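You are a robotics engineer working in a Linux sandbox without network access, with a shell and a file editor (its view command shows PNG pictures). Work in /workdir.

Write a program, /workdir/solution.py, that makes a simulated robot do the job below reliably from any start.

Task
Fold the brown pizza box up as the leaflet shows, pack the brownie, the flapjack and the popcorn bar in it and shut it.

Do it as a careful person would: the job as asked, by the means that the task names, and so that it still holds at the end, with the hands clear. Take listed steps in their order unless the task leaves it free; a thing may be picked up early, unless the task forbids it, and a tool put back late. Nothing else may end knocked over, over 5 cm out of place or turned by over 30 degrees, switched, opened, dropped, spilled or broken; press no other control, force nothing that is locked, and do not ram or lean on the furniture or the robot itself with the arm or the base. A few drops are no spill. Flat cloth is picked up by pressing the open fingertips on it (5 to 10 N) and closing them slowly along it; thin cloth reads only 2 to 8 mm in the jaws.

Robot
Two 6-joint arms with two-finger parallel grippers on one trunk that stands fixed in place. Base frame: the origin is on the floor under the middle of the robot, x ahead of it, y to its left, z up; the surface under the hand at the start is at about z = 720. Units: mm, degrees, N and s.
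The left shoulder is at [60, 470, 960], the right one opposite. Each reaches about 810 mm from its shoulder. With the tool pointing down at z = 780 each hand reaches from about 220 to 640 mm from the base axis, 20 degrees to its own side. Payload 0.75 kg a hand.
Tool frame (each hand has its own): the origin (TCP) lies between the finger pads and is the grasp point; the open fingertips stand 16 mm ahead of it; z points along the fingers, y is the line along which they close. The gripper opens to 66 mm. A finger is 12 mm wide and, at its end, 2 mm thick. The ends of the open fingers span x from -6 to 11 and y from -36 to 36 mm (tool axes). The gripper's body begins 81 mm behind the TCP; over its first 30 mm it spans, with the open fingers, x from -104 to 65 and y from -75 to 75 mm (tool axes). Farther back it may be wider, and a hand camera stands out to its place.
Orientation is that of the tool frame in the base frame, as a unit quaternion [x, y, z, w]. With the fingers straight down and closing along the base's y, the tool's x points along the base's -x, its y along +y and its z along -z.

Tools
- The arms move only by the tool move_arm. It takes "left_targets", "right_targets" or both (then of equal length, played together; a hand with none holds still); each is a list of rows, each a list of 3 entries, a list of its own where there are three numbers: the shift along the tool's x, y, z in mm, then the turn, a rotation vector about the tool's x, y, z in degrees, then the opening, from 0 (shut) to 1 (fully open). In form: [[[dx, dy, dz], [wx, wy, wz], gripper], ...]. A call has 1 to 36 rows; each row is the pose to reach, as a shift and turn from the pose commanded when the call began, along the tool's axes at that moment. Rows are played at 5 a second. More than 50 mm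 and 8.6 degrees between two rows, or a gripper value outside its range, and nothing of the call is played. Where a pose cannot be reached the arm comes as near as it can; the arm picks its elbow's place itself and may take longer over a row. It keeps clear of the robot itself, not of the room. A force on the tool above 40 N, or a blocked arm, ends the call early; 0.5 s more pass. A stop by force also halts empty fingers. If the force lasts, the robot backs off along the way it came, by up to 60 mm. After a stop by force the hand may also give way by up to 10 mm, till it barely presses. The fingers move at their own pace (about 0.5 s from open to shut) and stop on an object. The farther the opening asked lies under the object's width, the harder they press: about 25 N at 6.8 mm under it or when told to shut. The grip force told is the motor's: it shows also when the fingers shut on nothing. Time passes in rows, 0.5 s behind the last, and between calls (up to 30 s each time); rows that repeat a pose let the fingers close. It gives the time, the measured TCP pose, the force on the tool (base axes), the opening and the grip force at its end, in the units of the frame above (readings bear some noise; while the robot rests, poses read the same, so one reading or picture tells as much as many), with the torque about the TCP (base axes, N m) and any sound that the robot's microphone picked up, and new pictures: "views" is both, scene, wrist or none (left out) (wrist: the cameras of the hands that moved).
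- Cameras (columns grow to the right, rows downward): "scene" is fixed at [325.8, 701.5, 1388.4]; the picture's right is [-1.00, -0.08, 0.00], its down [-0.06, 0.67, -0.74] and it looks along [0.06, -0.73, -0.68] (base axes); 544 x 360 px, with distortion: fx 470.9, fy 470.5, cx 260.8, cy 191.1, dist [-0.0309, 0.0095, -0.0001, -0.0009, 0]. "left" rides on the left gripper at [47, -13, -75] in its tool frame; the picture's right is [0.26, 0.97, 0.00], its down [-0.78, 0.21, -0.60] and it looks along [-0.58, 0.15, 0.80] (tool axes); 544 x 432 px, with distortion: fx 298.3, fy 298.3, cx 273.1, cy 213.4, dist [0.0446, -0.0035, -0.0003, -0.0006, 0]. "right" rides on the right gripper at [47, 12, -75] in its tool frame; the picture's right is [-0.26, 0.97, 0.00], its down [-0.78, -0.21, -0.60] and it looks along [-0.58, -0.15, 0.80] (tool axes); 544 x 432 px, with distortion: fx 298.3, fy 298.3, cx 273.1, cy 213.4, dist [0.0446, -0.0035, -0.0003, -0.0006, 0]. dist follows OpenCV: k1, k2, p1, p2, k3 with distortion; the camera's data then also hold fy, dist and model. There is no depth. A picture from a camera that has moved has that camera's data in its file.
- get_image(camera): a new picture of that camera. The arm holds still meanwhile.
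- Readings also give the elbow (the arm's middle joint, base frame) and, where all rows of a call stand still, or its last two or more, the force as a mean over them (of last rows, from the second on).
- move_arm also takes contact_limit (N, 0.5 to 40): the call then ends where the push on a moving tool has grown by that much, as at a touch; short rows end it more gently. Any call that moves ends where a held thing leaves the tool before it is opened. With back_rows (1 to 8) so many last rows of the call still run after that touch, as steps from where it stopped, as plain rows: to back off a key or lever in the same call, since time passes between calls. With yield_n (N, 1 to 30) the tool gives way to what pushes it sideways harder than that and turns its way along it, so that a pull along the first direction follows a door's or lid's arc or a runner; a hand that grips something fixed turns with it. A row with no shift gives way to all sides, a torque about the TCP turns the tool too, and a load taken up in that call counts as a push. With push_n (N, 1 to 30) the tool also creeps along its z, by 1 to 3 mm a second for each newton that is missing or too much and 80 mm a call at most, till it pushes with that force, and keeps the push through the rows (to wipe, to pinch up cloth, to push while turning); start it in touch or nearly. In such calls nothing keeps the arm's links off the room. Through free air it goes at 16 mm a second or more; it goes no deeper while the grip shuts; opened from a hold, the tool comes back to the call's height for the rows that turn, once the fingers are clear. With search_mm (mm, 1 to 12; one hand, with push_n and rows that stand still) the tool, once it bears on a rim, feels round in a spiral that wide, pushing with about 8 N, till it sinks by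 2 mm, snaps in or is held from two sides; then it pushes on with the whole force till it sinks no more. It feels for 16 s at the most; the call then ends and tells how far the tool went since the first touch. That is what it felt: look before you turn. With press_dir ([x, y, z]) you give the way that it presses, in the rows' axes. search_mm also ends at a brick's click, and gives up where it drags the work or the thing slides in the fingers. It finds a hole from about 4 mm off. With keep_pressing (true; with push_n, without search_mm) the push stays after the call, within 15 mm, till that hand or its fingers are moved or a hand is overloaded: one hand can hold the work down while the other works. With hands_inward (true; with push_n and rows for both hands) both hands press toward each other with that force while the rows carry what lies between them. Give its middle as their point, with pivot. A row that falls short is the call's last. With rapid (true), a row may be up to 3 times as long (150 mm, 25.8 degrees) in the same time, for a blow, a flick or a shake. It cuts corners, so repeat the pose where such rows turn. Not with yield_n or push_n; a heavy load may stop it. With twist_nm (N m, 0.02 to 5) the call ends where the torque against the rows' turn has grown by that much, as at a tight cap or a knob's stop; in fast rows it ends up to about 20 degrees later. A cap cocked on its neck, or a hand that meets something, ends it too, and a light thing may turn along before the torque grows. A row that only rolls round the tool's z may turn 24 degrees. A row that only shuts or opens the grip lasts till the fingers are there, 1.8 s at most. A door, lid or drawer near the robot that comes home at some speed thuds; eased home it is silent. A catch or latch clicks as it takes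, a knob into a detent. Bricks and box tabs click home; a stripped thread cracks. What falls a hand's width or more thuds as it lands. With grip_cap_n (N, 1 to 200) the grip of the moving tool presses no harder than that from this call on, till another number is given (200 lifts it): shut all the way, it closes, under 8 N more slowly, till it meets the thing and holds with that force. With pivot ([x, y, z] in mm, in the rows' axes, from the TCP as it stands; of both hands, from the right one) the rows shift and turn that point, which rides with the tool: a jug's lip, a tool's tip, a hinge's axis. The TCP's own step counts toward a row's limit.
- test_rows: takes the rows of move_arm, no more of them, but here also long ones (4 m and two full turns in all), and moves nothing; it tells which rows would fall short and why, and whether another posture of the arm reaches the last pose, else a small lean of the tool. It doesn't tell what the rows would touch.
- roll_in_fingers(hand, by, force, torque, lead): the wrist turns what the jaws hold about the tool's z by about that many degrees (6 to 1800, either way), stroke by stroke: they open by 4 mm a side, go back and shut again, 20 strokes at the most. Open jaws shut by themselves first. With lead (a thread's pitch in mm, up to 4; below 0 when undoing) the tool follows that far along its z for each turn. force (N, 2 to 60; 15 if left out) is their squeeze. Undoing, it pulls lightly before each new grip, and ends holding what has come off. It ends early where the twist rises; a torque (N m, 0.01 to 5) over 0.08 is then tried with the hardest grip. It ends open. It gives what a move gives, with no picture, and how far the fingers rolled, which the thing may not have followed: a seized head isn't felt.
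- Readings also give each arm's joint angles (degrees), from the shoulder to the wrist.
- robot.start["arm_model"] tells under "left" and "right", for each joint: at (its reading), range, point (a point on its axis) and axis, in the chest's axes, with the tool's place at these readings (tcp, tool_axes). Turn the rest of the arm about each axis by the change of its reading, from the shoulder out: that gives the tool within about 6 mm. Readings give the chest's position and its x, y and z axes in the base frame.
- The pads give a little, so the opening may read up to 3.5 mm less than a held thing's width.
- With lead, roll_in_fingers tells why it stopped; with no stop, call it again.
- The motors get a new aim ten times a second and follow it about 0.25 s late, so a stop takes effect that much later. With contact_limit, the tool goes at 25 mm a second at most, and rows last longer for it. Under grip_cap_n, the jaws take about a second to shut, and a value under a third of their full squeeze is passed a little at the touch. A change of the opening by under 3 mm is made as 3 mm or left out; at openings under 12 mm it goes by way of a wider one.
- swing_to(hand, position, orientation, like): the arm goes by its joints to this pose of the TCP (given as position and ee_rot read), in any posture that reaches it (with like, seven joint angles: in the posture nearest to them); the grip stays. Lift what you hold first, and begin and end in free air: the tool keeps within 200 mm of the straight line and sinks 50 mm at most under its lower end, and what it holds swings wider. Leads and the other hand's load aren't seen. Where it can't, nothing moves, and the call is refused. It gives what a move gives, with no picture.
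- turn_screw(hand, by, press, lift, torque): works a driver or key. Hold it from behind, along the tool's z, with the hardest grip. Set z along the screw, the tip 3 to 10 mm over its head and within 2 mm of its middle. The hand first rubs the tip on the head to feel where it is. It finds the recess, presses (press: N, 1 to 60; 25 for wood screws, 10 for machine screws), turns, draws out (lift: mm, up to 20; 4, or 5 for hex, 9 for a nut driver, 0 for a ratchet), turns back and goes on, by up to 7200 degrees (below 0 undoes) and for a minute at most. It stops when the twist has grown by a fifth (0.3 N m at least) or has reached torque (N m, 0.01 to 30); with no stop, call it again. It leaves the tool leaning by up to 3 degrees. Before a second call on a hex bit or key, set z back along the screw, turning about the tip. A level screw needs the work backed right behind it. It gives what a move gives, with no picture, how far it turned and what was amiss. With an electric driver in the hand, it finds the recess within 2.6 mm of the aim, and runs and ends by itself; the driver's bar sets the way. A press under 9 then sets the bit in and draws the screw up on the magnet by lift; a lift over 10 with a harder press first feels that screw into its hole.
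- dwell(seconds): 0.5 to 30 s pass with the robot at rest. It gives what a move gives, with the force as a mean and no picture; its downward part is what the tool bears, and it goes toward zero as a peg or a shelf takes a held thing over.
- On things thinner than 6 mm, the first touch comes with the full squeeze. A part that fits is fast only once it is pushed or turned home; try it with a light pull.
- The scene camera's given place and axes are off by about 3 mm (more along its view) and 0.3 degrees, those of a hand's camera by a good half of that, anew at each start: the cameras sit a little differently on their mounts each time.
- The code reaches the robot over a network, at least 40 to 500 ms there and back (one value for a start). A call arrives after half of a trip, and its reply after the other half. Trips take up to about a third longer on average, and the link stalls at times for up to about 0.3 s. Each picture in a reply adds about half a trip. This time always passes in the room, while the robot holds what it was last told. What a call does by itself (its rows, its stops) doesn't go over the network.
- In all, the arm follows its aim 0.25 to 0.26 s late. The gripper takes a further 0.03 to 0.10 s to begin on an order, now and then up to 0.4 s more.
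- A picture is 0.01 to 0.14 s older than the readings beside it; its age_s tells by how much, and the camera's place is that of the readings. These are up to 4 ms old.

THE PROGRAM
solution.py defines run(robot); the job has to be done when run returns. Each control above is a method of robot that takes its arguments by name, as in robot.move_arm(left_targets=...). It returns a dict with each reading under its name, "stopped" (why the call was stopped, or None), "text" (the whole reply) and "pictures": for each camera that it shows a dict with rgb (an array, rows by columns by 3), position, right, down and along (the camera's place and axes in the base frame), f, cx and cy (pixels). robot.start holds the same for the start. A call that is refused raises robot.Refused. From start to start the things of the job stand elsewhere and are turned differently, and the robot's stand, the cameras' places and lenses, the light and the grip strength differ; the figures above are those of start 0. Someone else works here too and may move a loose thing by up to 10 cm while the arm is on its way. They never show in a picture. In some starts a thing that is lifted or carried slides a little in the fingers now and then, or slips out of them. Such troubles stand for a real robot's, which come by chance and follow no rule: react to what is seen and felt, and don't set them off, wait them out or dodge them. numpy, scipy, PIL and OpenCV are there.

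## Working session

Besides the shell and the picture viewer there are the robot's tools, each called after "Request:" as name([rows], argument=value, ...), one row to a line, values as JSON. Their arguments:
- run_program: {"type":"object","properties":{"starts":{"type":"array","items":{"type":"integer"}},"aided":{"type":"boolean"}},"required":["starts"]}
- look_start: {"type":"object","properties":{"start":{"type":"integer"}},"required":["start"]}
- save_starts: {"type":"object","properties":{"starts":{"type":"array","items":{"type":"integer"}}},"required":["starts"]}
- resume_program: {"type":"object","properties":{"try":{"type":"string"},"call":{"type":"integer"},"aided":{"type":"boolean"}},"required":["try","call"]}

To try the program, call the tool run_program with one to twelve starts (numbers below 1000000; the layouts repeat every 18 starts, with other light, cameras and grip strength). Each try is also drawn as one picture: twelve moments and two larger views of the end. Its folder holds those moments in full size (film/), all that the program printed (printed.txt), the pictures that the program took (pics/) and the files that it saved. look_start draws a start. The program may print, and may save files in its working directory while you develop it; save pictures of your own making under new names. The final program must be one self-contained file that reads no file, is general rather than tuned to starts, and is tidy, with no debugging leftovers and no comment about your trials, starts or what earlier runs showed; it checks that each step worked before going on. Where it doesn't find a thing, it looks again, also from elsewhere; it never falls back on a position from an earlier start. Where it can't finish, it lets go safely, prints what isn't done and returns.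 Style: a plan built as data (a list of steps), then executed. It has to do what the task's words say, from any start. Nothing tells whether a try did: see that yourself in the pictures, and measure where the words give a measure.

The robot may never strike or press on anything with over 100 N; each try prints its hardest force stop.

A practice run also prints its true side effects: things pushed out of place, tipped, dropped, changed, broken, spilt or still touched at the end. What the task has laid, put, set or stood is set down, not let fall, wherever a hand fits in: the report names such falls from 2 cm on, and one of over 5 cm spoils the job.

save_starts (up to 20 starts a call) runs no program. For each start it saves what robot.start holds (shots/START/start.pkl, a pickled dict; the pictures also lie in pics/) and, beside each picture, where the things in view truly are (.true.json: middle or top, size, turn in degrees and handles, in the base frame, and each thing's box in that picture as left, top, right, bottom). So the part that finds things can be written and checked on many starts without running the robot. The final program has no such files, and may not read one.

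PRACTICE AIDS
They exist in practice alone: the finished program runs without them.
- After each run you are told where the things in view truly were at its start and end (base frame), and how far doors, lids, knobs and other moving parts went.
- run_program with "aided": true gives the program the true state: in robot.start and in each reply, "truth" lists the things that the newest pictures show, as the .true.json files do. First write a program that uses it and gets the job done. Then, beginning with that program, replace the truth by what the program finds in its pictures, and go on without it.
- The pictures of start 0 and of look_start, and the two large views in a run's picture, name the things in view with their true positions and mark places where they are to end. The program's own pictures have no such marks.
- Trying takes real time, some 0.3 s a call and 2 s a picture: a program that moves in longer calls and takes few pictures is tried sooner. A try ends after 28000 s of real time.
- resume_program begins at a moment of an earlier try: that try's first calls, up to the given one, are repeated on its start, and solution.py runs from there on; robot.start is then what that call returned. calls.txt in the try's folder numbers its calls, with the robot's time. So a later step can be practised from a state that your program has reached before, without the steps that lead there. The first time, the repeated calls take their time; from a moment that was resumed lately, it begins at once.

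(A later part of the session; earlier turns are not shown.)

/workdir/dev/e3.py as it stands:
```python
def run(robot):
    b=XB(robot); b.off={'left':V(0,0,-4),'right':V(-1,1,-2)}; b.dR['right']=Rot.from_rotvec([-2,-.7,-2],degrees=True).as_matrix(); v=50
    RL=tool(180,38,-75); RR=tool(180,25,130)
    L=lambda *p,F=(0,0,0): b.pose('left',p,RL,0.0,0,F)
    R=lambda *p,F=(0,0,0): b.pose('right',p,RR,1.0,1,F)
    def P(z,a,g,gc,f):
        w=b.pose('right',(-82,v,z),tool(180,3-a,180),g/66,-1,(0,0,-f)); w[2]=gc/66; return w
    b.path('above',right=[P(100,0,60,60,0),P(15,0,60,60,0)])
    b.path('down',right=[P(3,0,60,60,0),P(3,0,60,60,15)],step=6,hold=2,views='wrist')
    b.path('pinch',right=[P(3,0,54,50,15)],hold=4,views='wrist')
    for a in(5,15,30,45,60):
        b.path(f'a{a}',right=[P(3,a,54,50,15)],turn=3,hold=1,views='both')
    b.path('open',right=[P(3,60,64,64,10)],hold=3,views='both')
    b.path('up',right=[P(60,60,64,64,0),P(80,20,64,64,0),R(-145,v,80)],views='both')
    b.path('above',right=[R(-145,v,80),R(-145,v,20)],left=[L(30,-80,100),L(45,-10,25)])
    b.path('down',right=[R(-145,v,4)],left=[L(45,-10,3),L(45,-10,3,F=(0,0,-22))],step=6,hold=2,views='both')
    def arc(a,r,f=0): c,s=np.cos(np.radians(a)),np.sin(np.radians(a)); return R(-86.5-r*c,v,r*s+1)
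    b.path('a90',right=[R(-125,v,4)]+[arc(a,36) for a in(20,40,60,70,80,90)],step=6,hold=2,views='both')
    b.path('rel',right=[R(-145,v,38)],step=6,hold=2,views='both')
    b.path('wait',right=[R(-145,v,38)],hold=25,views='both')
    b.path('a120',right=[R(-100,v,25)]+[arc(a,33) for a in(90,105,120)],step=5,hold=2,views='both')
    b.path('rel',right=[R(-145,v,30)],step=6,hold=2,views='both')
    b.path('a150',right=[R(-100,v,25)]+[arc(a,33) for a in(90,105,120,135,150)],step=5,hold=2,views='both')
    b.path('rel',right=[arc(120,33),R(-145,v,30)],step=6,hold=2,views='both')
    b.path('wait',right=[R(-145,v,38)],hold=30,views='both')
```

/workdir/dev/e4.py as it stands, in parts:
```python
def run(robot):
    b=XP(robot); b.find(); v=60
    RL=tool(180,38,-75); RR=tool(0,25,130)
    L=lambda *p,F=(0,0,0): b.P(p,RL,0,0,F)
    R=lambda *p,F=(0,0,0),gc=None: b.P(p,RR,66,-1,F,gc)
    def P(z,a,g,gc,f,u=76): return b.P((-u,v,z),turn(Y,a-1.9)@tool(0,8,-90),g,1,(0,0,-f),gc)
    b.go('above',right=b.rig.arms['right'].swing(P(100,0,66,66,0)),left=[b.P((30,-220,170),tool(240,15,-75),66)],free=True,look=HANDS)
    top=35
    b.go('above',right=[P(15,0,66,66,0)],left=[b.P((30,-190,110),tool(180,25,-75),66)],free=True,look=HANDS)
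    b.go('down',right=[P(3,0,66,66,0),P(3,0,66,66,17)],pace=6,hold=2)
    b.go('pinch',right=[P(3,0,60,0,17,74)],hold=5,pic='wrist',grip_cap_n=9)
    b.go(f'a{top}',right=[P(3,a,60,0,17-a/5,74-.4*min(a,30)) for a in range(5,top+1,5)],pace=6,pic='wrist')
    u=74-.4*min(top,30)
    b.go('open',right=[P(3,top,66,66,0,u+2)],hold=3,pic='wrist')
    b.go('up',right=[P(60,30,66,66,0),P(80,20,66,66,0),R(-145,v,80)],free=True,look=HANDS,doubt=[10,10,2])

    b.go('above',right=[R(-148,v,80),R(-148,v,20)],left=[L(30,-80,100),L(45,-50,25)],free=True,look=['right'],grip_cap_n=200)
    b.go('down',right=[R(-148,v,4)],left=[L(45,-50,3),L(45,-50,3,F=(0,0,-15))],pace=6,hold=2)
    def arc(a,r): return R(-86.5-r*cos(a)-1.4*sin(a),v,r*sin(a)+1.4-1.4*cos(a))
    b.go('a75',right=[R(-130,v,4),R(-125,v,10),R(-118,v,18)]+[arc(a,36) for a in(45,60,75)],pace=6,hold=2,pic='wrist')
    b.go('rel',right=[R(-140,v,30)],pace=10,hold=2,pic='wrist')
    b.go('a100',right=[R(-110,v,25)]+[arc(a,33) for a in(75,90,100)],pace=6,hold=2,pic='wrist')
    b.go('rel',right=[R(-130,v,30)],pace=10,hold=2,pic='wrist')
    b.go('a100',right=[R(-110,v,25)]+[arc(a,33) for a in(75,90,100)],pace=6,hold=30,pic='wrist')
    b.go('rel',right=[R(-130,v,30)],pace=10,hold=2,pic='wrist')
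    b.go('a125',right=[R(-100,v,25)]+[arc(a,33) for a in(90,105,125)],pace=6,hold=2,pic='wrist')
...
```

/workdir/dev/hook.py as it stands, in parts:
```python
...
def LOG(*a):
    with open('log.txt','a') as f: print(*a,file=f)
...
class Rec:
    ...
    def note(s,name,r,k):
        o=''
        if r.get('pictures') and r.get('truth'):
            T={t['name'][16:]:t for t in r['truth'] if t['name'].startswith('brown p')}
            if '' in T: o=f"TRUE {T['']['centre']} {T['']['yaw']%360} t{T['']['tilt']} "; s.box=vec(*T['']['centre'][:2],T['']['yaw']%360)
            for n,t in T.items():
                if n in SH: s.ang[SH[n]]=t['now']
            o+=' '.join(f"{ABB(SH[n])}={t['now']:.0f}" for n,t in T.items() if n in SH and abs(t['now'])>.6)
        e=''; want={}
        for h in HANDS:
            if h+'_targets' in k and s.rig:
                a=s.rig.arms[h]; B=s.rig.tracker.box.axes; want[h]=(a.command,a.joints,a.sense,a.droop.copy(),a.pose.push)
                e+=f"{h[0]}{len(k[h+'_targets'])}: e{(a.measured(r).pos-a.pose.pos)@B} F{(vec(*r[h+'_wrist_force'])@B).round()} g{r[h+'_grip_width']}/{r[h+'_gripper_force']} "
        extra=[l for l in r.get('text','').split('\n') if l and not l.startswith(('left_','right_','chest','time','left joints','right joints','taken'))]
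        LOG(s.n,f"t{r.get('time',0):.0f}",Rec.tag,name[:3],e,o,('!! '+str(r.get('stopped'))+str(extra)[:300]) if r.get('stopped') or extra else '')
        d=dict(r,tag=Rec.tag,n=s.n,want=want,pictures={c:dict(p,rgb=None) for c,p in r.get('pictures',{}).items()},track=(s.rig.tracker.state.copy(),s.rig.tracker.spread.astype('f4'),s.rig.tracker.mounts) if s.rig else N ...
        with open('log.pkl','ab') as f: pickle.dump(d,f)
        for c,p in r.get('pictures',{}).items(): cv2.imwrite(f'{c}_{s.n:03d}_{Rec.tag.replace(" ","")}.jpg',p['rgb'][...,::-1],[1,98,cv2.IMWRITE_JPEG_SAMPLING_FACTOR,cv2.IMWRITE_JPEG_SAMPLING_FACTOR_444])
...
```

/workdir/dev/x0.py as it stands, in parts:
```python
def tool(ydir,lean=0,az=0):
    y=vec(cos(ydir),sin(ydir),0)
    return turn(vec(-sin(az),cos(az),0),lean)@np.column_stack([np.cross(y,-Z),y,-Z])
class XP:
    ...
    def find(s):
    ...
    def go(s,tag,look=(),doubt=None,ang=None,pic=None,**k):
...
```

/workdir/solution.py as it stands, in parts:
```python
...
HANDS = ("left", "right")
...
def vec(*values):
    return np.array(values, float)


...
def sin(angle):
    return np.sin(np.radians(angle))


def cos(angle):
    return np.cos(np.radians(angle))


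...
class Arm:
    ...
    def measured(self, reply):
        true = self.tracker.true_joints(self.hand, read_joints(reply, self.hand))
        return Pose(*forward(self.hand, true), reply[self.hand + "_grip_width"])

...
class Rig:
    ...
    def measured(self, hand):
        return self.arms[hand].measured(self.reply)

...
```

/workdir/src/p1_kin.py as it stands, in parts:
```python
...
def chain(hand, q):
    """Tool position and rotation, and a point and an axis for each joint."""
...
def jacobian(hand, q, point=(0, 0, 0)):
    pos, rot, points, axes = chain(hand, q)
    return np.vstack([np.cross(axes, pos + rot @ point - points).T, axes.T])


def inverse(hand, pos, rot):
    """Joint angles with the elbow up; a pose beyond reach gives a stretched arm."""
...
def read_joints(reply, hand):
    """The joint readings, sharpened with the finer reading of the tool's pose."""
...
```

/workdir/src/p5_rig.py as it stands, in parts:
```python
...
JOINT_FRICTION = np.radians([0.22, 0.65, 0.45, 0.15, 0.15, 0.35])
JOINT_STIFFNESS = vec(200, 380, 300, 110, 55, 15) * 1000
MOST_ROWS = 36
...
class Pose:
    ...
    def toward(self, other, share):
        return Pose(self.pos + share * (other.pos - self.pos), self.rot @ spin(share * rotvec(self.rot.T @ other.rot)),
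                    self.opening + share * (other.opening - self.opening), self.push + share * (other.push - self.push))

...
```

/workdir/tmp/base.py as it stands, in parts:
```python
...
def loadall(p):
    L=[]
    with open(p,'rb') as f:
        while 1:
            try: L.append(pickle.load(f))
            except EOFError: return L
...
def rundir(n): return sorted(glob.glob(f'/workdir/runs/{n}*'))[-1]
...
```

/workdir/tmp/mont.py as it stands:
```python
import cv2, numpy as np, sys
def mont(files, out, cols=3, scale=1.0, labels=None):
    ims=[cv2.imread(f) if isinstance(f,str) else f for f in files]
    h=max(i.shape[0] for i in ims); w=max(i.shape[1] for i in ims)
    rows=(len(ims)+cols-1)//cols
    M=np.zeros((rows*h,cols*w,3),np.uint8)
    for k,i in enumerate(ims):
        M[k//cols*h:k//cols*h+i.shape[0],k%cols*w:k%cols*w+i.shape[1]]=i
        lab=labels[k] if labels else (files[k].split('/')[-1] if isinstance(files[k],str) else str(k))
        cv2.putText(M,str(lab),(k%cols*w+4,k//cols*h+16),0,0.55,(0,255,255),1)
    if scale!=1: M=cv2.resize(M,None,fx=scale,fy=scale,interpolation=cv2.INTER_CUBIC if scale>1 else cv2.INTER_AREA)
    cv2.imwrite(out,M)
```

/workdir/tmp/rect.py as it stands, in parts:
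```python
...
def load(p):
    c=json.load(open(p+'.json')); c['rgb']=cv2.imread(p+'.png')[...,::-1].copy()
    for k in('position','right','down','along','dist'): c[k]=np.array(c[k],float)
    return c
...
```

```bash
cd /workdir && python3 - <<'E'
s=open('dev/e4.py').read()
a=s.index("    b.go('above',right=[R(-148")
head='''def run(robot):
    b=XP(robot); b.find(); v=45
    RL=tool(180,38,-75); RR=tool(180,25,130)
    L=lambda *p,F=(0,0,0): b.P(p,RL,0,0,F)
    R=lambda *p,F=(0,0,0),gc=None: b.P(p,RR,66,1,F,gc)
    def P(z,a,g,gc,f,u=73,fu=0): return b.P((-u,v,z),tool(180,2.1-a,180),g,-1,(fu,0,-f),gc)
    b.go('above',right=[P(100,0,66,66,0)],left=[b.P((30,-160,170),tool(240,15,-75),66)],free=True,look=HANDS)
    top=32
    b.go('above',right=[P(40,0,66,66,0)],left=[b.P((30,-130,110),RL,66)],free=True,look=HANDS)
    for k in range(4):
        b.go('above',right=[P(15,0,66,66,0)],free=True,look=['right'],doubt=[3,3,1])
        b.go('down',right=[P(2,0,66,66,0),P(2,0,66,66,18)],pace=6,hold=2)
        b.go('pinch',right=[P(2,0,63,0,18)],hold=5,grip_cap_n=9)
        b.go(f'a{top}',right=[P(2,a,63,0,18-a/8,73-.2*a,4) for a in range(4,top+1,4)],pace=6,pic='wrist')
        b.go('open',right=[P(2,top,66,66,0,68)],hold=3)
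        b.go('up',right=[P(60,30,66,66,0),P(80,20,66,66,0),R(-145,v,80)],free=True,look=HANDS,doubt=[10,10,2])
        if b.rec.ang['far side']>8: break
'''
open('dev/e4.py','w').write(head+s[a:].replace('L(45,-50,','L(45,-10,'))
s=open('dev/hook.py').read()
s=s.replace('''                e+=f"{h[0]}''','''                m=a.measured(r); tz=vec(*[min((m.pos+m.rot@vec(x,sg*m.opening/2,z))[2]-720 for x,z in((-1.6,16.3),(8,16.9))) for sg in(-1,1)])
                if tz.max()<8: e+=f"z{tz} "
                e+=f"{h[0]}''')
open('dev/hook.py','w').write(s)
E
cat src/p[1-5]*.py dev/hook.py dev/x0.py dev/e4.py > solution.py && python3 tmp/dry.py 0 2>&1 | tail -4
```

```text
dry ok 44 calls 96.2 s
```

Request:
run_program(starts=[0], aided=true)

```text
start 0: the program ran to its end; ended at 109 s after 37 calls; force stops 0; side effects: bake box is still touched; picture: runs/013_start0/film.png
truly, at the start (base frame, mm): brown pizza box middle [369.0, -119.0, 721.0], turned -165.0 degrees; brownie middle [451.0, 268.0, 736.0], turned -119.0 degrees; brown pizza box inside top [370.0, -121.0, 723.0], turned -165.0 degrees; flapjack middle [511.0, 232.0, 736.0], turned -123.0 degrees; popcorn bar middle [571.0, 196.0, 736.0], turned -120.0 degrees; brown pizza box front wall middle [339.0, -7.0, 721.0], turned to -0.0 degrees (shut 90.0, open 0.0); brown pizza box wall top middle [331.0, 20.0, 721.0], turned to -0.0 degrees (shut 90.0, open 0.0); brown pizza box right side middle [262.0, -149.0, 721.0], turned to 0.0 degrees (shut 90.0, open 0.0); brown pizza box right front ear middle [231.0, -35.0, 721.0], turned to -0.0 degrees (shut 90.0, open 0.0); brown pizza box inner wall middle [324.0, 46.0, 721.0], turned to 0.0 degrees (shut 90.0, open 0.0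); brown pizza box left side middle [477.0, -90.0, 721.0], turned to 0.0 degrees (shut 90.0, open 0.0); brown pizza box left front ear middle [445.0, 23.0, 721.0], turned to -0.0 degrees (shut 90.0, open 0.0); brown pizza box back wall middle [400.0, -231.0, 721.0], turned to -0.0 degrees (shut 90.0, open 0.0); brown pizza box right back ear middle [293.0, -260.0, 721.0], turned to 0.0 degrees (shut 90.0, open 0.0); brown pizza box left back ear middle [507.0, -202.0, 721.0], turned to 0.0 degrees (shut 90.0, open 0.0); small baking tray middle [511.0, 232.0, 723.0], turned -121.0 degrees
truly, at the end (base frame, mm): brown pizza box middle [349.0, -128.0, 721.0], turned -170.0 degrees; brownie middle [451.0, 268.0, 736.0], turned -119.0 degrees; brown pizza box inside top [349.0, -130.0, 723.0], turned -170.0 degrees; flapjack middle [511.0, 232.0, 736.0], turned -123.0 degrees; popcorn bar middle [571.0, 196.0, 736.0], turned -120.0 degrees; brown pizza box left side middle [456.0, -109.0, 731.0], turned to 23.0 degrees (shut 90.0, open 0.0); brown pizza box right side middle [239.0, -149.0, 722.0], turned to 0.2 degrees (shut 90.0, open 0.0); brown pizza box left back ear middle [477.0, -223.0, 731.0], turned to 0.1 degrees (shut 90.0, open 0.0); brown pizza box front wall middle [328.0, -14.0, 722.0], turned to 0.1 degrees (shut 90.0, open 0.0); brown pizza box right front ear middle [218.0, -33.0, 722.0], turned to 0.1 degrees (shut 90.0, open 0.0); brown pizza box wall top middle [323.0, 13.0, 722.0], turned to -0.0 degrees (shut 90.0, open 0.0); brown pizza box back wall middle [370.0, -243.0, 721.0], turned to 0.0 degrees (shut 90.0, open 0.0); brown pizza box right back ear middle [261.0, -262.0, 722.0], turned to 0.2 degrees (shut 90.0, open 0.0); brown pizza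 box inner wall middle [318.0, 40.0, 722.0], turned to -0.0 degrees (shut 90.0, open 0.0); brown pizza box left front ear middle [435.0, 7.0, 731.0], turned to -0.0 degrees (shut 90.0, open 0.0); brown pizza box left lid wing middle [490.0, -337.0, 722.0], turned to 0.0 degrees (shut 90.0, open 0.0)
truly, parts that move: brown pizza box front wall turns from 90 (shut) to 0 (open) degrees: -0 at the start, -0 to 0.3 on the way, 0.1 at the end; brown pizza box wall top turns from 90 (shut) to 0 (open) degrees: -0 at the start, -0 to -0 on the way, -0 at the end; brown pizza box right side turns from 90 (shut) to 0 (open) degrees: 0 at the start, 0 to 0.2 on the way, 0.2 at the end; brown pizza box right front ear turns from 90 (shut) to 0 (open) degrees: -0 at the start, -0 to 0.1 on the way, 0.1 at the end; brown pizza box inner wall turns from 90 (shut) to 0 (open) degrees: 0 at the start, 0 to 0 on the way, -0 at the end; brown pizza box left side turns from 90 (shut) to 0 (open) degrees: 0 at the start, 0 to 52.4 on the way, 23 at the end; brown pizza box left front ear turns from 90 (shut) to 0 (open) degrees: -0 at the start, -0 to -0 on the way, -0 at the end; brown pizza box back wall turns from 90 (shut) to 0 (open) degrees: -0 at the start, -0 to 0.1 on the way, 0 at the end
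```

```bash
cd /workdir && tail -n +16 $(ls -d runs/* | tail -1)/log.txt
```

```text
9 t20 above mov r2: e[ 2.5  2.1 -1.2] F[12.  5.  4.] g66.0/0.1  TRUE [369.0, -119.0, 721.0] 195.0 t0  
      EST [ 367.3 -120.3  195.4]  sup 0.81
10 t23 down mov z[ 2.2 -0.2] r9: e[-1.9  0.8  1.1] F[ 2.  1. 15.] g66.0/0.0   
11 t25 pinch mov z[ 2.1 -0.1] r6: e[-0.7  0.6  1. ] F[-7. -1.  7.] g60.3/7.0   
12 t30 a32 mov r17: e[ 8.1  1.6 -7.4] F[-3. -1. -1.] g10.5/0.1  TRUE [371.0, -118.0, 721.0] 194.0 t0 FS=2 
13 t32 open mov r6: e[-4.8 -3.4  6.6] F[5. 4. 3.] g65.7/0.0   
14 t35 up mov r11: e[-2.9 -1.3  2.4] F[18.  3.  1.] g65.7/0.1  TRUE [364.0, -118.0, 721.0] 195.0 t0 FS=2 
15 t0 up get  TRUE [364.0, -118.0, 721.0] 195.0 t0 FS=2 
      EST [ 362.2 -118.3  194.3] FS=2 sup 0.92
16 t37 above mov r5: e[ 2.2 -1.9 -3. ] F[-14.  -5.  -5.] g65.7/0.0  TRUE [364.0, -118.0, 721.0] 195.0 t0 FS=2 
      EST [ 362.  -119.9  194.3] FS=3 sup 0.86
17 t40 down mov z[2.4 0.4] r9: e[ 0.3 -1.7  1.6] F[-8. -3. 15.] g65.4/0.0   
18 t42 pinch mov z[2.5 0.4] r6: e[ 0.8 -1.4  1.5] F[-7. -3.  8.] g61.5/7.3   
19 t47 a32 mov r17: e[ 8.   3.7 -4.3] F[-0.  0. -1.] g22.8/0.1  TRUE [357.0, -123.0, 721.0] 193.0 t0 FS=8 
20 t49 open mov r6: e[-2.8 -1.8  6.1] F[3. 3. 3.] g65.7/0.1   
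21 t52 up mov r11: e[-1.4  1.7  2.6] F[14.  3.  1.] g65.7/0.0  TRUE [354.0, -123.0, 721.0] 193.0 t0 FS=8 
22 t0 up get  TRUE [354.0, -123.0, 721.0] 193.0 t0 FS=8 
      EST [ 352.4 -122.2  193. ] FS=7 sup 0.90
23 t54 above mov l7: e[-0.6 -1.6 -1.8] F[  2. -11.   4.] g0.0/19.6 r7: e[ 0.2 -0.3  1.7] F[5. 1. 2.] g65.7/0.0  TRUE [354.0, -123.0, 721.0] 193.0 t0 FS=8 
      EST [ 352.2 -122.5  192.9] FS=8 sup 0.90
24 t58 down mov z[1.2 1.2] l10: e[-0.5  2.   1.6] F[-0. -3. 12.] g0.0/19.9 r10: e[ 1.5 -0.3 -0.7] F[14.  4.  4.] g65.7/0.1   
25 t61 a75 mov r15: e[-8.5 10.8 -0.7] F[-16.  -0.  -6.] g66.0/1.0  TRUE [349.0, -128.0, 721.0] 190.0 t0 FS=52 
26 t63 rel mov r7: e[ 0.4 -0.5  0.1] F[14.  3.  3.] g65.7/0.0  TRUE [349.0, -128.0, 721.0] 190.0 t0 FS=23 
27 t67 a100 mov r14: e[-0.3  0.7 -1.4] F[-10.  -3.  -5.] g65.7/0.1  TRUE [349.0, -128.0, 721.0] 190.0 t0 FS=23 
28 t69 rel mov r7: e[1.1 0.2 0. ] F[12.  3.  3.] g65.7/0.1  TRUE [349.0, -128.0, 721.0] 190.0 t0 FS=23 
29 t77 a100 mov r36: e[-0.7  0.1 -0.7] F[-8. -3. -4.] g65.7/0.0   
30 t78 a100 mov r4: e[-0.9  0.  -0.7] F[-10.  -3.  -5.] g65.7/0.0  TRUE [349.0, -128.0, 721.0] 190.0 t0 FS=23 
31 t80 rel mov r7: e[-0.5  0.4 -0.2] F[13.  3.  2.] g65.7/0.1  TRUE [349.0, -128.0, 721.0] 190.0 t0 FS=23 
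32 t84 a125 mov r15: e[-0.5  0.7 -1. ] F[-10.  -3.  -4.] g65.7/0.0  TRUE [349.0, -128.0, 721.0] 190.0 t0 FS=23 
33 t86 rel mov r8: e[ 0.1  0.5 -0. ] F[12.  2.  2.] g65.7/0.0  TRUE [349.0, -128.0, 721.0] 190.0 t0 FS=23 
34 t91 a155 mov r18: e[-0.9 -0.1 -0.4] F[-6. -2. -1.] g65.7/0.0  TRUE [349.0, -128.0, 721.0] 190.0 t0 FS=23 
35 t94 rel mov r10: e[0.6 0.2 0.1] F[12.  3.  2.] g65.7/0.1  TRUE [349.0, -128.0, 721.0] 190.0 t0 FS=23 
36 t102 wait mov r36: e[-0.5  0.4 -0.2] F[8. 2. 1.] g65.7/0.0   
37 t109 wait mov r35: e[-0.9  0.5 -0.4] F[5. 1. 1.] g65.7/0.0  TRUE [349.0, -128.0, 721.0] 190.0 t0 FS=23 
```

```bash
cd /workdir && cat > tmp/t1.py <<'E'
exec(open('tmp/base.py').read())
from scipy.optimize import least_squares
D=[]
for run in('008','009','010','012','013'):
    for r in loadall(rundir(run)+'/log.pkl'):
        for h in r['want']:
            if h!='right': continue
            q=read_joints(r,h); qc=inverse(h,*r['want'][h][0]); J=jacobian(h,q); J[:3]/=1000
            pos,rot,points,axes=chain(h,q); load=np.zeros(6)
            for mass,c,n in((1.0,(points[1]+points[2])/2,2),(.9,(points[2]+points[3])/2,3),(.8,pos+rot@vec(-15,0,-115),6)): load[:n]-=.00981*mass*np.cross(axes[:n],c-points[:n])[:,2]
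            D.append((q-qc,J,np.r_[r.get(h+'_mean force',r[h+'_wrist_force']),r[h+'_torque']],load))
print(len(D))
def fit(name,f,n):
    A=[];y=[]
    for e,J,w,g in D:
        P=f(J); W=np.array([1,1,1,20,20,20])[:n]; A.append((np.hstack([P*e,P,(P*g)[:,1:5]]))[:n]*W[:,None]); y.append(w[:n]*W)
    A=np.vstack(A);y=np.concatenate(y); x=np.linalg.lstsq(A,y,rcond=None)[0]; print(name,x[:6],x[6:12],x[12:],(y-A@x).reshape(-1,n).std(0))
fit('pinv3',lambda J:np.linalg.pinv(J[:3].T),3)
for lam in(0,.01,.02,.03,.05,.1): fit(f'd{lam}',lambda J:np.linalg.solve(J@J.T+lam**2*np.eye(6),J),6)
for lam in(.3,1,2,4): fit(f't{lam}',lambda J:np.linalg.solve(J@J.T+np.diag([0,0,0,1,1,1])*lam**2,J),6)
print(np.array([d[2] for d in D])[::12])
E
python3 tmp/t1.py
```

```text
109
pinv3 [ 74.62 179.45 283.43 117.16 189.71   0.  ] [-0.34 -2.1  -2.44  1.48  1.72  0.  ] [-0.05  0.04 -1.11  0.51] [4.84 2.83 3.02]
d0 [14.06 12.18  8.66 -5.94 -0.36  6.43] [ 0.04 -0.98  1.61  0.    0.49  0.01] [-0.01 -0.46  0.21 -1.14] [7.84 5.28 6.76 2.49 4.3  1.71]
d0.01 [14.07 12.38  8.8  -5.9  -0.32  6.46] [ 0.04 -0.97  1.61  0.    0.49  0.01] [-0.01 -0.46  0.21 -1.14] [7.84 5.28 6.76 2.49 4.31 1.71]
d0.02 [14.1  12.97  9.19 -5.79 -0.18  6.56] [ 0.04 -0.93  1.62  0.    0.49  0.01] [-0.02 -0.47  0.2  -1.14] [7.83 5.27 6.75 2.5  4.32 1.71]
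d0.03 [14.16 13.94  9.82 -5.6   0.04  6.72] [ 0.04 -0.87  1.63  0.    0.48  0.01] [-0.03 -0.47  0.18 -1.14] [7.82 5.26 6.72 2.52 4.34 1.71]
d0.05 [14.29 16.97 11.7  -4.99  0.68  7.14] [ 0.04 -0.71  1.65 -0.    0.47  0.01] [-0.06 -0.47  0.13 -1.12] [7.78 5.22 6.65 2.56 4.4  1.72]
d0.1 [13.97 29.89 18.83 -2.64  2.98  8.68] [-0.02 -0.45  1.5  -0.02  0.41  0.  ] [-0.11 -0.41 -0.03 -0.98] [7.7  5.11 6.38 2.73 4.56 1.74]
t0.3 [16.12 23.27 14.04 -0.44  2.1  10.23] [ 0.1  -1.06  1.74  0.02  0.47  0.01] [-0.02 -0.52  0.03 -1.41] [7.67 5.14 6.36 2.43 4.58 1.72]
t1 [ 32.7  118.35  69.07  25.93  26.08  31.82] [ 0.22 -1.74  1.75  0.03  0.24  0.04] [-0.07 -0.63 -0.07 -3.27] [6.49 4.14 3.3  2.55 5.41 1.84]
t2 [ 80.13 176.01 207.06  60.32 107.45  77.97] [ 0.15 -1.79  0.26 -0.02  0.01  0.07] [-0.15 -0.39  0.13 -3.47] [5.12 3.11 2.69 2.17 4.62 1.56]
t4 [ 84.35 181.38 275.45 131.39 180.52 216.05] [ 0.16 -1.87 -1.96 -0.05  0.21  0.18] [-0.15  0.2   0.57 -1.  ] [4.85 2.92 2.92 1.87 4.27 1.16]
[[ -8.1   -6.5   -0.7    0.04  -0.1    0.1 ]
 [-14.8   -8.3    1.4   -0.01  -0.09  -0.04]
 [  8.4    5.6   -2.4   -0.06   0.     0.18]
 [-15.    -8.6    3.5    0.05  -0.03  -0.1 ]
 [ -2.37  -1.95  23.12   0.18  -0.67  -0.09]
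 [ -5.28  -5.15  13.54   0.11  -0.43  -0.1 ]
 [ 10.74   7.61   8.09  -0.23   0.33  -0.01]
 [  6.72   3.7    8.57  -0.1    0.48  -0.08]
 [ 15.16   4.63  -5.17  -0.1    0.04  -0.08]
 [ -6.07  -3.21   1.92   0.08  -0.07   0.03]]
```

```bash
cd /workdir && python3 - <<'E'
s=open('tmp/t1.py').read()
s=s.replace("if h!='right': continue","if h!='right' or r['tag'] not in('cal','above','up','rel','wait','a100','a120','a125','a150','a155'): continue")
s=s[:s.index("for lam in(0,")]+'''
fit('first3',lambda J:np.hstack([np.linalg.inv(J[:3,:3].T),np.zeros((3,3))]),3)
for lam in(.03,.06,.1,.15): fit(f'p{lam}',lambda J:np.linalg.solve(J[:3]@J[:3].T+lam**2*np.eye(3),J[:3]),3)
for lam in(.03,.06,.1,.15): fit(f'f{lam}',lambda J:np.hstack([np.linalg.solve(J[:3,:3]@J[:3,:3].T+lam**2*np.eye(3),J[:3,:3]),np.zeros((3,3))]),3)
E=np.array([d[0] for d in D]); T=np.array([np.r_[d[1][:3,:3].T@d[2][:3],d[1][3:,3:].T@d[2][3:]] for d in D]); G=np.array([d[3] for d in D])
for j in range(6):
    A=np.c_[E[:,j],G[:,j],np.ones(len(E))]; x=np.linalg.lstsq(A,T[:,j],rcond=None)[0]; print(j,x,(T[:,j]-A@x).std(),T[:,j].std())
'''
open('tmp/t1.py','w').write(s)
E
python3 tmp/t1.py
```

```text
63
pinv3 [132.97 117.77 359.92 193.27 398.01   0.  ] [ -3.86  -4.52 -10.26  10.93   5.61   0.  ] [  0.77   1.38  -4.54 -11.7 ] [3.94 2.43 1.79]
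first3 [ 92.89 119.01  50.29  -0.     0.     0.  ] [ 0.24 -1.68 -6.7   0.    0.    0.  ] [0.04 2.41 0.   0.  ] [5.22 3.3  2.63]
p0.03 [133.72 119.43 364.02 195.58 402.86   0.  ] [ -3.89  -4.51 -10.31  11.     5.72   0.  ] [  0.77   1.36  -4.54 -11.78] [3.95 2.43 1.79]
p0.06 [135.96 124.43 376.22 202.4  417.31   0.  ] [ -3.97  -4.48 -10.48  11.21   6.04   0.  ] [  0.77   1.31  -4.57 -12.  ] [3.97 2.44 1.79]
p0.1 [141.13 136.37 404.58 218.13 450.99   0.  ] [ -4.15  -4.39 -10.89  11.67   6.77   0.  ] [  0.78   1.2   -4.62 -12.53] [4.   2.46 1.77]
p0.15 [150.84 159.8  457.99 247.24 514.81  -0.  ] [ -4.47  -4.19 -11.71  12.48   8.13   0.  ] [  0.78   1.02  -4.72 -13.59] [4.07 2.5  1.77]
f0.03 [ 93.3  119.45  54.02   0.     0.    -0.  ] [ 0.24 -1.63 -6.84  0.    0.    0.  ] [0.03 2.45 0.   0.  ] [5.24 3.32 2.61]
f0.06 [ 94.54 120.63  65.42   0.     0.    -0.  ] [ 0.24 -1.51 -7.24  0.    0.    0.  ] [0.01 2.57 0.   0.  ] [5.31 3.38 2.54]
f0.1 [ 97.42 122.94  93.11   0.     0.     0.  ] [ 0.24 -1.19 -8.13  0.    0.    0.  ] [-0.04  2.81  0.    0.  ] [5.45 3.49 2.39]
f0.15 [102.88 127.72 147.11  -0.    -0.     0.  ] [ 0.24 -0.6  -9.65  0.    0.    0.  ] [-0.13  3.22  0.    0.  ] [5.64 3.63 2.09]
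0 [117.29   0.     0.26] 0.6544508487136209 0.8232460014372864
1 [-10.66   0.16  -0.59] 0.7321382148388268 0.7800108233381173
2 [181.01   1.77  -6.1 ] 1.843238779811717 2.7392912696983416
3 [ 8.8  -0.06 -0.01] 0.05516136408041797 0.06315415272171011
4 [5.08 0.48 0.04] 0.07370374846312278 0.0842662254750014
5 [10.44  0.34  0.  ] 0.04831252267910167 0.08029149091639896
```

```bash
cd /workdir && cat > tmp/t2.py <<'E'
exec(open('tmp/base.py').read())
for r in loadall(rundir(sys.argv[1])+'/log.pkl'):
    h=sys.argv[2]
    if h in r['want']:
        q=read_joints(r,h); w=r['want'][h]; qc=inverse(h,*w[0]); J=jacobian(h,q); J[:3]/=1000; F=np.array(r.get(h+'_mean force',r[h+'_wrist_force']))
        print(r['n'],r['tag'][:5].ljust(5),np.degrees(q-qc),''.join('+' if s>.5 else '-' if s<-.5 else '0' for s in w[2]),(J[:3,:3].T@F).round(1),np.degrees(w[3]).round(1))
E
python3 tmp/t2.py 013 right
```

```text
4 cal   [ 0.12  0.06  1.54 -0.25 -0.23 -0.26] -+-+++ [0.5 0.7 3.1] [0.  1.  0.  0.  0.2 0. ]
5 cal   [ 0.18  1.83 -0.15 -0.21  0.35 -0.46] --++-+ [-0.5  0.1 -2.8] [-0.1  0.8  0.9 -0.1 -0.   0.1]
6 cal   [-0.31  0.54  0.7   0.24  0.06 -0.56] ++--++ [0.1 1.2 3.5] [-0.   1.1  0.4 -0.1  0.2 -0.1]
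7 above [ 0.17  0.72  0.72  0.16 -0.01  0.2 ] -+--+- [0.3 1.4 3.9] [-0.1  1.2  0.3  0.1  0.2 -0.2]
8 above [-0.11  0.54  0.62  0.23 -0.4   0.08] 0++--- [ 0.2 -1.7 -1.7] [-0.1  1.3  0.3  0.   0.2 -0.2]
9 above [-0.24  0.55  0.78  0.24  0.12  0.03] 0++--- [0.2 0.8 3.4] [-0.1  1.2  0.9  0.1 -0.4 -0.3]
10 down  [-0.42 -0.76 -0.28  0.21  0.48 -0.15] 0+0--- [-0.4 -7.3 -2.6] [-0.2  1.2  1.2  0.1 -0.1 -0.3]
11 pinch [-0.45  0.35 -0.38  0.19  0.37 -0.31] +-+--- [-0.7 -6.3 -4.8] [-0.2  1.2  1.2  0.1 -0.1 -0.3]
12 a32   [-0.14  1.08  0.31 -0.27  0.07  0.44] +-+--+ [-0.  -0.3 -1.1] [-0.2  1.2  1.2  0.1 -0.1 -0.3]
13 open  [ 0.05  0.78  0.78 -0.23  0.39  0.31] 00-+0- [-0.6 -0.1  1.6] [-0.2  1.2  1.2  0.1 -0.1 -0.3]
14 up    [ 0.11  0.67  0.79 -0.18 -0.27  0.07] -+-++- [1.9 1.6 4. ] [-0.2  1.2  1.2  0.1 -0.1 -0.3]
16 above [-0.18  2.1  -0.03  0.48  0.14 -0.87] +-+--+ [-0.4 -0.4 -3.7] [-0.1  1.3  0.5  0.  -0.1 -0.3]
17 down  [ 0.19 -0.83 -0.58  0.3  -0.13 -0.14] 0++--0 [ 0.2 -9.5 -6.5] [ 0.   1.6  0.4  0.3 -0.  -0.5]
18 pinch [ 0.1   0.44 -0.68  0.26  0.14 -0.24] +-+--0 [ 0.2 -4.8 -4. ] [ 0.   1.6  0.4  0.3 -0.  -0.5]
19 a32   [-0.15  0.88  0.11 -0.26  0.05  0.33] +-+--+ [-0.1  0.4  0.2] [ 0.   1.6  0.4  0.3 -0.  -0.5]
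20 open  [ 0.11  0.95  0.61  0.36  0.13 -0.45] 00-+0- [-0.1  0.2  1.6] [ 0.   1.6  0.4  0.3 -0.  -0.5]
21 up    [ 0.23  0.87  0.35 -0.53  0.23  0.44] -+-++- [1.5 1.4 3.3] [ 0.   1.6  0.4  0.3 -0.  -0.5]
23 above [ 0.27  0.34  0.63 -0.34 -0.08  0.44] -+0+-- [ 0.6 -0.1  1. ] [ 0.   1.5  0.  -0.3  0.3 -0. ]
24 down  [ 0.28  0.5   0.83 -0.22  0.19  0.42] -+0+-- [1.2 0.6 3.3] [ 0.   1.1  0.6 -0.2 -0.1  0.1]
25 a75   [-1.59  1.8   0.   -0.53 -0.76  0.62] +-++-- [-2.8 -0.3 -4.2] [ 0.   1.1  0.6 -0.2 -0.1  0.1]
26 rel   [ 0.33  0.73  0.49 -0.12  0.32 -0.14] -+--++ [1.3 1.1 3.4] [ 0.   1.1  0.6 -0.2 -0.1  0.1]
27 a100  [-0.36  2.13 -0.2  -0.18  0.36  0.1 ] +-++-- [-1.   0.2 -3. ] [ 0.   1.1  0.6 -0.2 -0.1  0.1]
28 rel   [ 0.24  0.12  1.7   0.07 -0.72 -0.5 ] -+--++ [1.  1.  3.4] [ 0.   1.1  0.6 -0.2 -0.1  0.1]
29 a100  [-0.3   1.97 -0.1  -0.17  0.14  0.11] +-++-- [-1.   0.2 -2.8] [ 0.   1.1  0.6 -0.2 -0.1  0.1]
30 a100  [-0.28  1.95 -0.08 -0.18  0.04  0.1 ] +-++-- [-0.9  0.1 -2.7] [ 0.   1.1  0.6 -0.2 -0.1  0.1]
31 rel   [ 0.16  0.55  0.9   0.04 -0.2  -0.39] -+--++ [1.3 1.  3.3] [ 0.   1.1  0.6 -0.2 -0.1  0.1]
32 a125  [-0.34  2.1  -0.27 -0.29  0.43  0.17] +-++-- [-1.2  0.2 -2.9] [ 0.   1.1  0.6 -0.2 -0.1  0.1]
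33 rel   [ 0.19  0.55  0.88 -0.03 -0.03 -0.24] -+--++ [1.  1.1 3.3] [ 0.   1.1  0.6 -0.2 -0.1  0.1]
34 a155  [-0.24  1.16 -0.12 -0.29  0.11  0.42] +0++-- [-0.8 -0.7 -1.9] [ 0.   1.1  0.6 -0.2 -0.1  0.1]
35 rel   [ 0.3   0.49  0.92 -0.2  -0.01 -0.29] -+--++ [1.1 1.1 3.4] [ 0.   1.1  0.6 -0.2 -0.1  0.1]
36 wait  [ 0.25  0.61  0.71 -0.22 -0.04 -0.31] -+--++ [1.  0.7 2.8] [ 0.   1.1  0.6 -0.2 -0.1  0.1]
37 wait  [ 0.22  0.69  0.59 -0.23 -0.03 -0.31] -+--++ [0.6 0.3 1.8] [ 0.   1.1  0.6 -0.2 -0.1  0.1]
```

```bash
cd /workdir
sed -i 's/vec(200, 380, 300, 110, 55, 15)/vec(90, 380, 300, 95, 50, 10.4)/' src/p5_rig.py
sed -i "s/F{(vec(\*r\[h+'_wrist_force'\])@B).round()} g/F{(vec(*r[h+'_wrist_force'])@B).round()} T{(vec(*r[h+'_torque'])@m.rot)[0]:.2f} g/" dev/hook.py
cat > dev/e5.py <<'E'
from scipy.optimize import brentq
def edge(L,d,th,phi):
    s,z=d+L*cos(th)+1.4*sin(th),L*sin(th)-1.4*cos(th)-0.8
    h=-s*sin(phi)+z*cos(phi); return s*cos(phi)+z*sin(phi)-.105*h,h
def run(robot):
    b=XP(robot); b.find(); v=0; L=49.2; d=13.5
    def P(z,phi,g,gc,f,du=0,fu=0): return b.P((86.5-d-du,v,z),tool(180,-phi,0),g,1,(-fu,0,-f),gc)
    def opening(h,phi): return edge(L,d,brentq(lambda t:edge(L,d,t,phi)[1]-h,-10,90+phi),phi)[0]
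    b.go('above',right=[P(100,-2,66,66,0)],free=True,look=['right'])
    b.go('above',right=[P(15,-2,66,66,0)],free=True,look=['right'])
    b.go('down',right=[P(2,-2,66,66,0),P(2,-2,66,66,24)],pace=6,hold=1)
    N=lambda a:np.interp(a,[25,45],[24,13]); du=0
    for k,th in enumerate((0,25)):
        g,h=edge(L,d,th,-2)
        b.go('pinch',right=[P(2,-2,g,g-8,24,du)],hold=4,grip_cap_n=12)
        for A in ((3,8),(13,18),(23,28),(33,38,43)):
            b.go(f'a{A[-1]}',right=[P(2,a,opening(h,a),opening(h,a)-8,N(a),du+.2*a,N(a)/5) for a in A],pace=8,pic='wrist' if A[-1]==43 else None)
        du+=.2*43
        if k==1: break
        b.go('open',right=[P(2,43,66,66,10,du),P(2,20,66,66,10,du),P(2,-2,66,66,15,du),P(2,-2,66,66,24,du)],pace=15,pic='wrist')
    b.go('close',right=[P(2,43,g,g-5,13,du) for g in (42,38,34)],pace=8,pic='wrist',hold=3)
    b.go('close',right=[P(2,a,g,g-5,13,du) for a,g in ((35,30),(25,25),(15,20),(6,14))],pace=8,pic='wrist',hold=3)
    for phi,hold in((6,0),(6,50),(6,150),(25,2),(45,2)):
        if hold: b.go('close',right=[P(2,phi,40,40,10,du),P(2,phi,13,8,13,du)],pace=8,pic='wrist',hold=hold)
        b.go('open',right=[P(2,phi,60,60,10,du),P(2,3,60,60,10,du)],pace=12,pic='wrist',hold=2)
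    b.go('up',right=[P(80,0,66,66,0,du)],free=True,pic='wrist')
    b.go('wait',right=[P(80,0,66,66,0,du)],hold=70,pic='wrist')
E
cat src/p[1-5]*.py dev/hook.py dev/x0.py dev/e5.py > solution.py && python3 tmp/dry.py 0 2>&1 | tail -4
```

```text
dry ok 36 calls 93.2 s
```

Request:
run_program(starts=[0], aided=true)

```text
start 0: the program crashed; ended at 26 s after 13 calls; force stops 1, the hardest at 40 N; side effects: bake box is still touched; picture: runs/014_start0/film.png
truly, at the start (base frame, mm): brown pizza box middle [369.0, -119.0, 721.0], turned -165.0 degrees; brownie middle [451.0, 268.0, 736.0], turned -119.0 degrees; brown pizza box inside top [370.0, -121.0, 723.0], turned -165.0 degrees; flapjack middle [511.0, 232.0, 736.0], turned -123.0 degrees; popcorn bar middle [571.0, 196.0, 736.0], turned -120.0 degrees; brown pizza box front wall middle [339.0, -7.0, 721.0], turned to -0.0 degrees (shut 90.0, open 0.0); brown pizza box wall top middle [331.0, 20.0, 721.0], turned to -0.0 degrees (shut 90.0, open 0.0); brown pizza box right side middle [262.0, -149.0, 721.0], turned to 0.0 degrees (shut 90.0, open 0.0); brown pizza box right front ear middle [231.0, -35.0, 721.0], turned to -0.0 degrees (shut 90.0, open 0.0); brown pizza box inner wall middle [324.0, 46.0, 721.0], turned to 0.0 degrees (shut 90.0, open 0.0); brown pizza box left side middle [477.0, -90.0, 721.0], turned to 0.0 degrees (shut 90.0, open 0.0); brown pizza box left front ear middle [445.0, 23.0, 721.0], turned to -0.0 degrees (shut 90.0, open 0.0); brown pizza box back wall middle [400.0, -231.0, 721.0], turned to -0.0 degrees (shut 90.0, open 0.0); brown pizza box right back ear middle [293.0, -260.0, 721.0], turned to 0.0 degrees (shut 90.0, open 0.0);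 brown pizza box left back ear middle [507.0, -202.0, 721.0], turned to 0.0 degrees (shut 90.0, open 0.0); small baking tray middle [511.0, 232.0, 723.0], turned -121.0 degrees
truly, at the end (base frame, mm): brown pizza box middle [377.0, -115.0, 721.0], turned -165.0 degrees; brownie middle [451.0, 268.0, 736.0], turned -119.0 degrees; flapjack middle [511.0, 232.0, 736.0], turned -123.0 degrees; popcorn bar middle [571.0, 196.0, 736.0], turned -120.0 degrees; brown pizza box right side middle [269.0, -144.0, 722.0], turned to 0.2 degrees (shut 90.0, open 0.0); brown pizza box right back ear middle [299.0, -256.0, 722.0], turned to 0.4 degrees (shut 90.0, open 0.0); brown pizza box right front ear middle [239.0, -31.0, 722.0], turned to 0.2 degrees (shut 90.0, open 0.0); brown pizza box back wall middle [407.0, -228.0, 722.0], turned to 0.1 degrees (shut 90.0, open 0.0); brown pizza box front wall middle [347.0, -3.0, 722.0], turned to 0.4 degrees (shut 90.0, open 0.0); brown pizza box wall top middle [339.0, 24.0, 722.0], turned to -0.0 degrees (shut 90.0, open 0.0); brown pizza box inner wall middle [332.0, 50.0, 722.0], turned to -0.0 degrees (shut 90.0, open 0.0); brown pizza box left side middle [484.0, -87.0, 722.0], turned to 0.0 degrees (shut 90.0, open 0.0); brown pizza box right lid wing middle [338.0, -364.0, 722.0], turned to 0.0 degrees (shut 90.0, open 0.0); brown pizza box left front ear middle [453.0, 27.0, 722.0], turned to 0.3 degrees (shut 90.0, open 0.0); brown pizza box lid middle [435.0, -335.0, 722.0], turned to -0.1 degrees (shut 90.0, open 0.0); small baking tray middle [511.0, 232.0, 723.0], turned -121.0 degrees
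truly, parts that move: brown pizza box front wall turns from 90 (shut) to 0 (open) degrees: -0 at the start, -0 to 0.5 on the way, 0.4 at the end; brown pizza box wall top turns from 90 (shut) to 0 (open) degrees: -0 at the start, -0 to -0 on the way, -0 at the end; brown pizza box right side turns from 90 (shut) to 0 (open) degrees: 0 at the start, 0 to 0.6 on the way, 0.2 at the end; brown pizza box right front ear turns from 90 (shut) to 0 (open) degrees: -0 at the start, -0 to 0.2 on the way, 0.2 at the end; brown pizza box inner wall turns from 90 (shut) to 0 (open) degrees: 0 at the start, 0 to 0 on the way, -0 at the end; brown pizza box left side turns from 90 (shut) to 0 (open) degrees: 0 at the start, 0 to 0 on the way, 0 at the end; brown pizza box left front ear turns from 90 (shut) to 0 (open) degrees: -0 at the start, -0 to 0.3 on the way, 0.3 at the end; brown pizza box back wall turns from 90 (shut) to 0 (open) degrees: -0 at the start, -0 to 0.1 on the way, 0.1 at the end
Traceback (most recent call last):
  File "solution.py", line 797, in run
    b.go(f'a{A[-1]}',right=[P(2,a,opening(h,a),opening(h,a)-8,N(a),du+.2*a,N(a)/5) for a in A],pace=8,pic='wrist' if A[-1]==43 else None)
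    ~~~~^^^^^^^^^^^^^^^^^^^^^^^^^^^^^^^^^^^^^^^^^^^^^^^^^^^^^^^^^^^^^^^^^^^^^^^^^^^^^^^^^^^^^^^^^^^^^^^^^^^^^^^^^^^^^^^^^^^^^^^^^^^^^^^^^
  File "solution.py", line 775, in go
    s.rig.move(paths,**k)
    ~~~~~~~~~~^^^^^^^^^^^
  File "solution.py", line 696, in move
    raise Trouble(f"a move was cut short ({self.reply['stopped']})")
<run_path>.Trouble: a move was cut short (stopped in row 4 (right hand): the force on the tool passed its limit at 40 N (the readings are from after the stop); the commanded pose is now the measured one)
```

```bash
cd /workdir && tail -n +14 $(ls -d runs/* | tail -1)/log.txt
```

```text
8 t17 above mov r4: e[ 1.8 -2.1  1.9] F[-1. -1.  3.] T0.08 g66.0/0.0  TRUE [369.0, -119.0, 721.0] 195.0 t0  
      EST [ 369.  -119.6  195. ]  sup 0.87
9 t20 down mov z[-0.9  1.7] r9: e[1.  0.5 0.4] F[ 5.  4. 23.] T-0.89 g65.4/0.1   
10 t21 pinch mov z[-0.4  1.6] r5: e[0.7 0.6 0.6] F[ 7.  4. 23.] T-0.58 g61.8/12.8   
11 t23 a8 mov r4: e[-3.9 -0.1 -0.6] F[11.  5. 23.] T-0.50 g53.7/0.1   
12 t25 a18 mov r4: e[-2.  -0.2 -1.5] F[15.  6. 26.] T-0.49 g52.5/0.0   
13 t26 a28 mov r4: e[-0.4 -1.5 -2.3] F[-4. -2.  5.] T0.04 g54.6/0.2   !! stopped in row 4 (right hand): the force on the tool passed its limit at 40 N (the readings are from after the stop); the commanded pose is now the measured one['stops so far: 1, the hardest at 40 N', 'stopped in row 4 (right hand): the force on the tool passed its limit at 40 N (the readings are from after the stop); the commanded pose is now the measured one']
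```

```bash
cd /workdir && sed -i 's/P(2,-2,g,g-8,24,du)/P(2,-2,g,0,24,du)/; s/opening(h,a)-8/0/; s/,24/,20/g; s/\[24,13\]/[20,13]/; s/grip_cap_n=12/grip_cap_n=13/' dev/e5.py && python3 - <<'E'
s=open('src/p5_rig.py').read()
s=s.replace('''                    self.opening + share * (other.opening - self.opening), self.push + share * (other.push - self.push))''','''                    other.opening, self.push + share * (other.push - self.push))''')
open('src/p5_rig.py','w').write(s)
s=open('dev/e5.py').read()
s=s.replace("P(2,43,g,g-5,13,du)","P(2,43,g,0,13,du)").replace("P(2,a,g,g-5,13,du)","P(2,a,g,0,13,du)").replace("P(2,phi,13,8,13,du)","P(2,phi,13,0,13,du)")
open('dev/e5.py','w').write(s)
s=open('dev/hook.py').read()
s=s.replace("('!! '+str(r.get('stopped'))+str(extra)[:300])","('!! '+str(extra)[:200])")
open('dev/hook.py','w').write(s)
E
cat >> dev/tail.py <<'E'
_run=run
def run(robot):
    try: _run(robot)
    except Exception as e: LOG('EXC',traceback.format_exc()[-600:],getattr(Arm,'last_miss','')); print('EXC',str(e)[:80],getattr(Arm,'last_miss',''))
E
cat src/p[1-5]*.py dev/hook.py dev/x0.py dev/e5.py dev/tail.py > solution.py && python3 tmp/dry.py 0 2>&1 | tail -4
```

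```text
dry ok 36 calls 92.8 s
```

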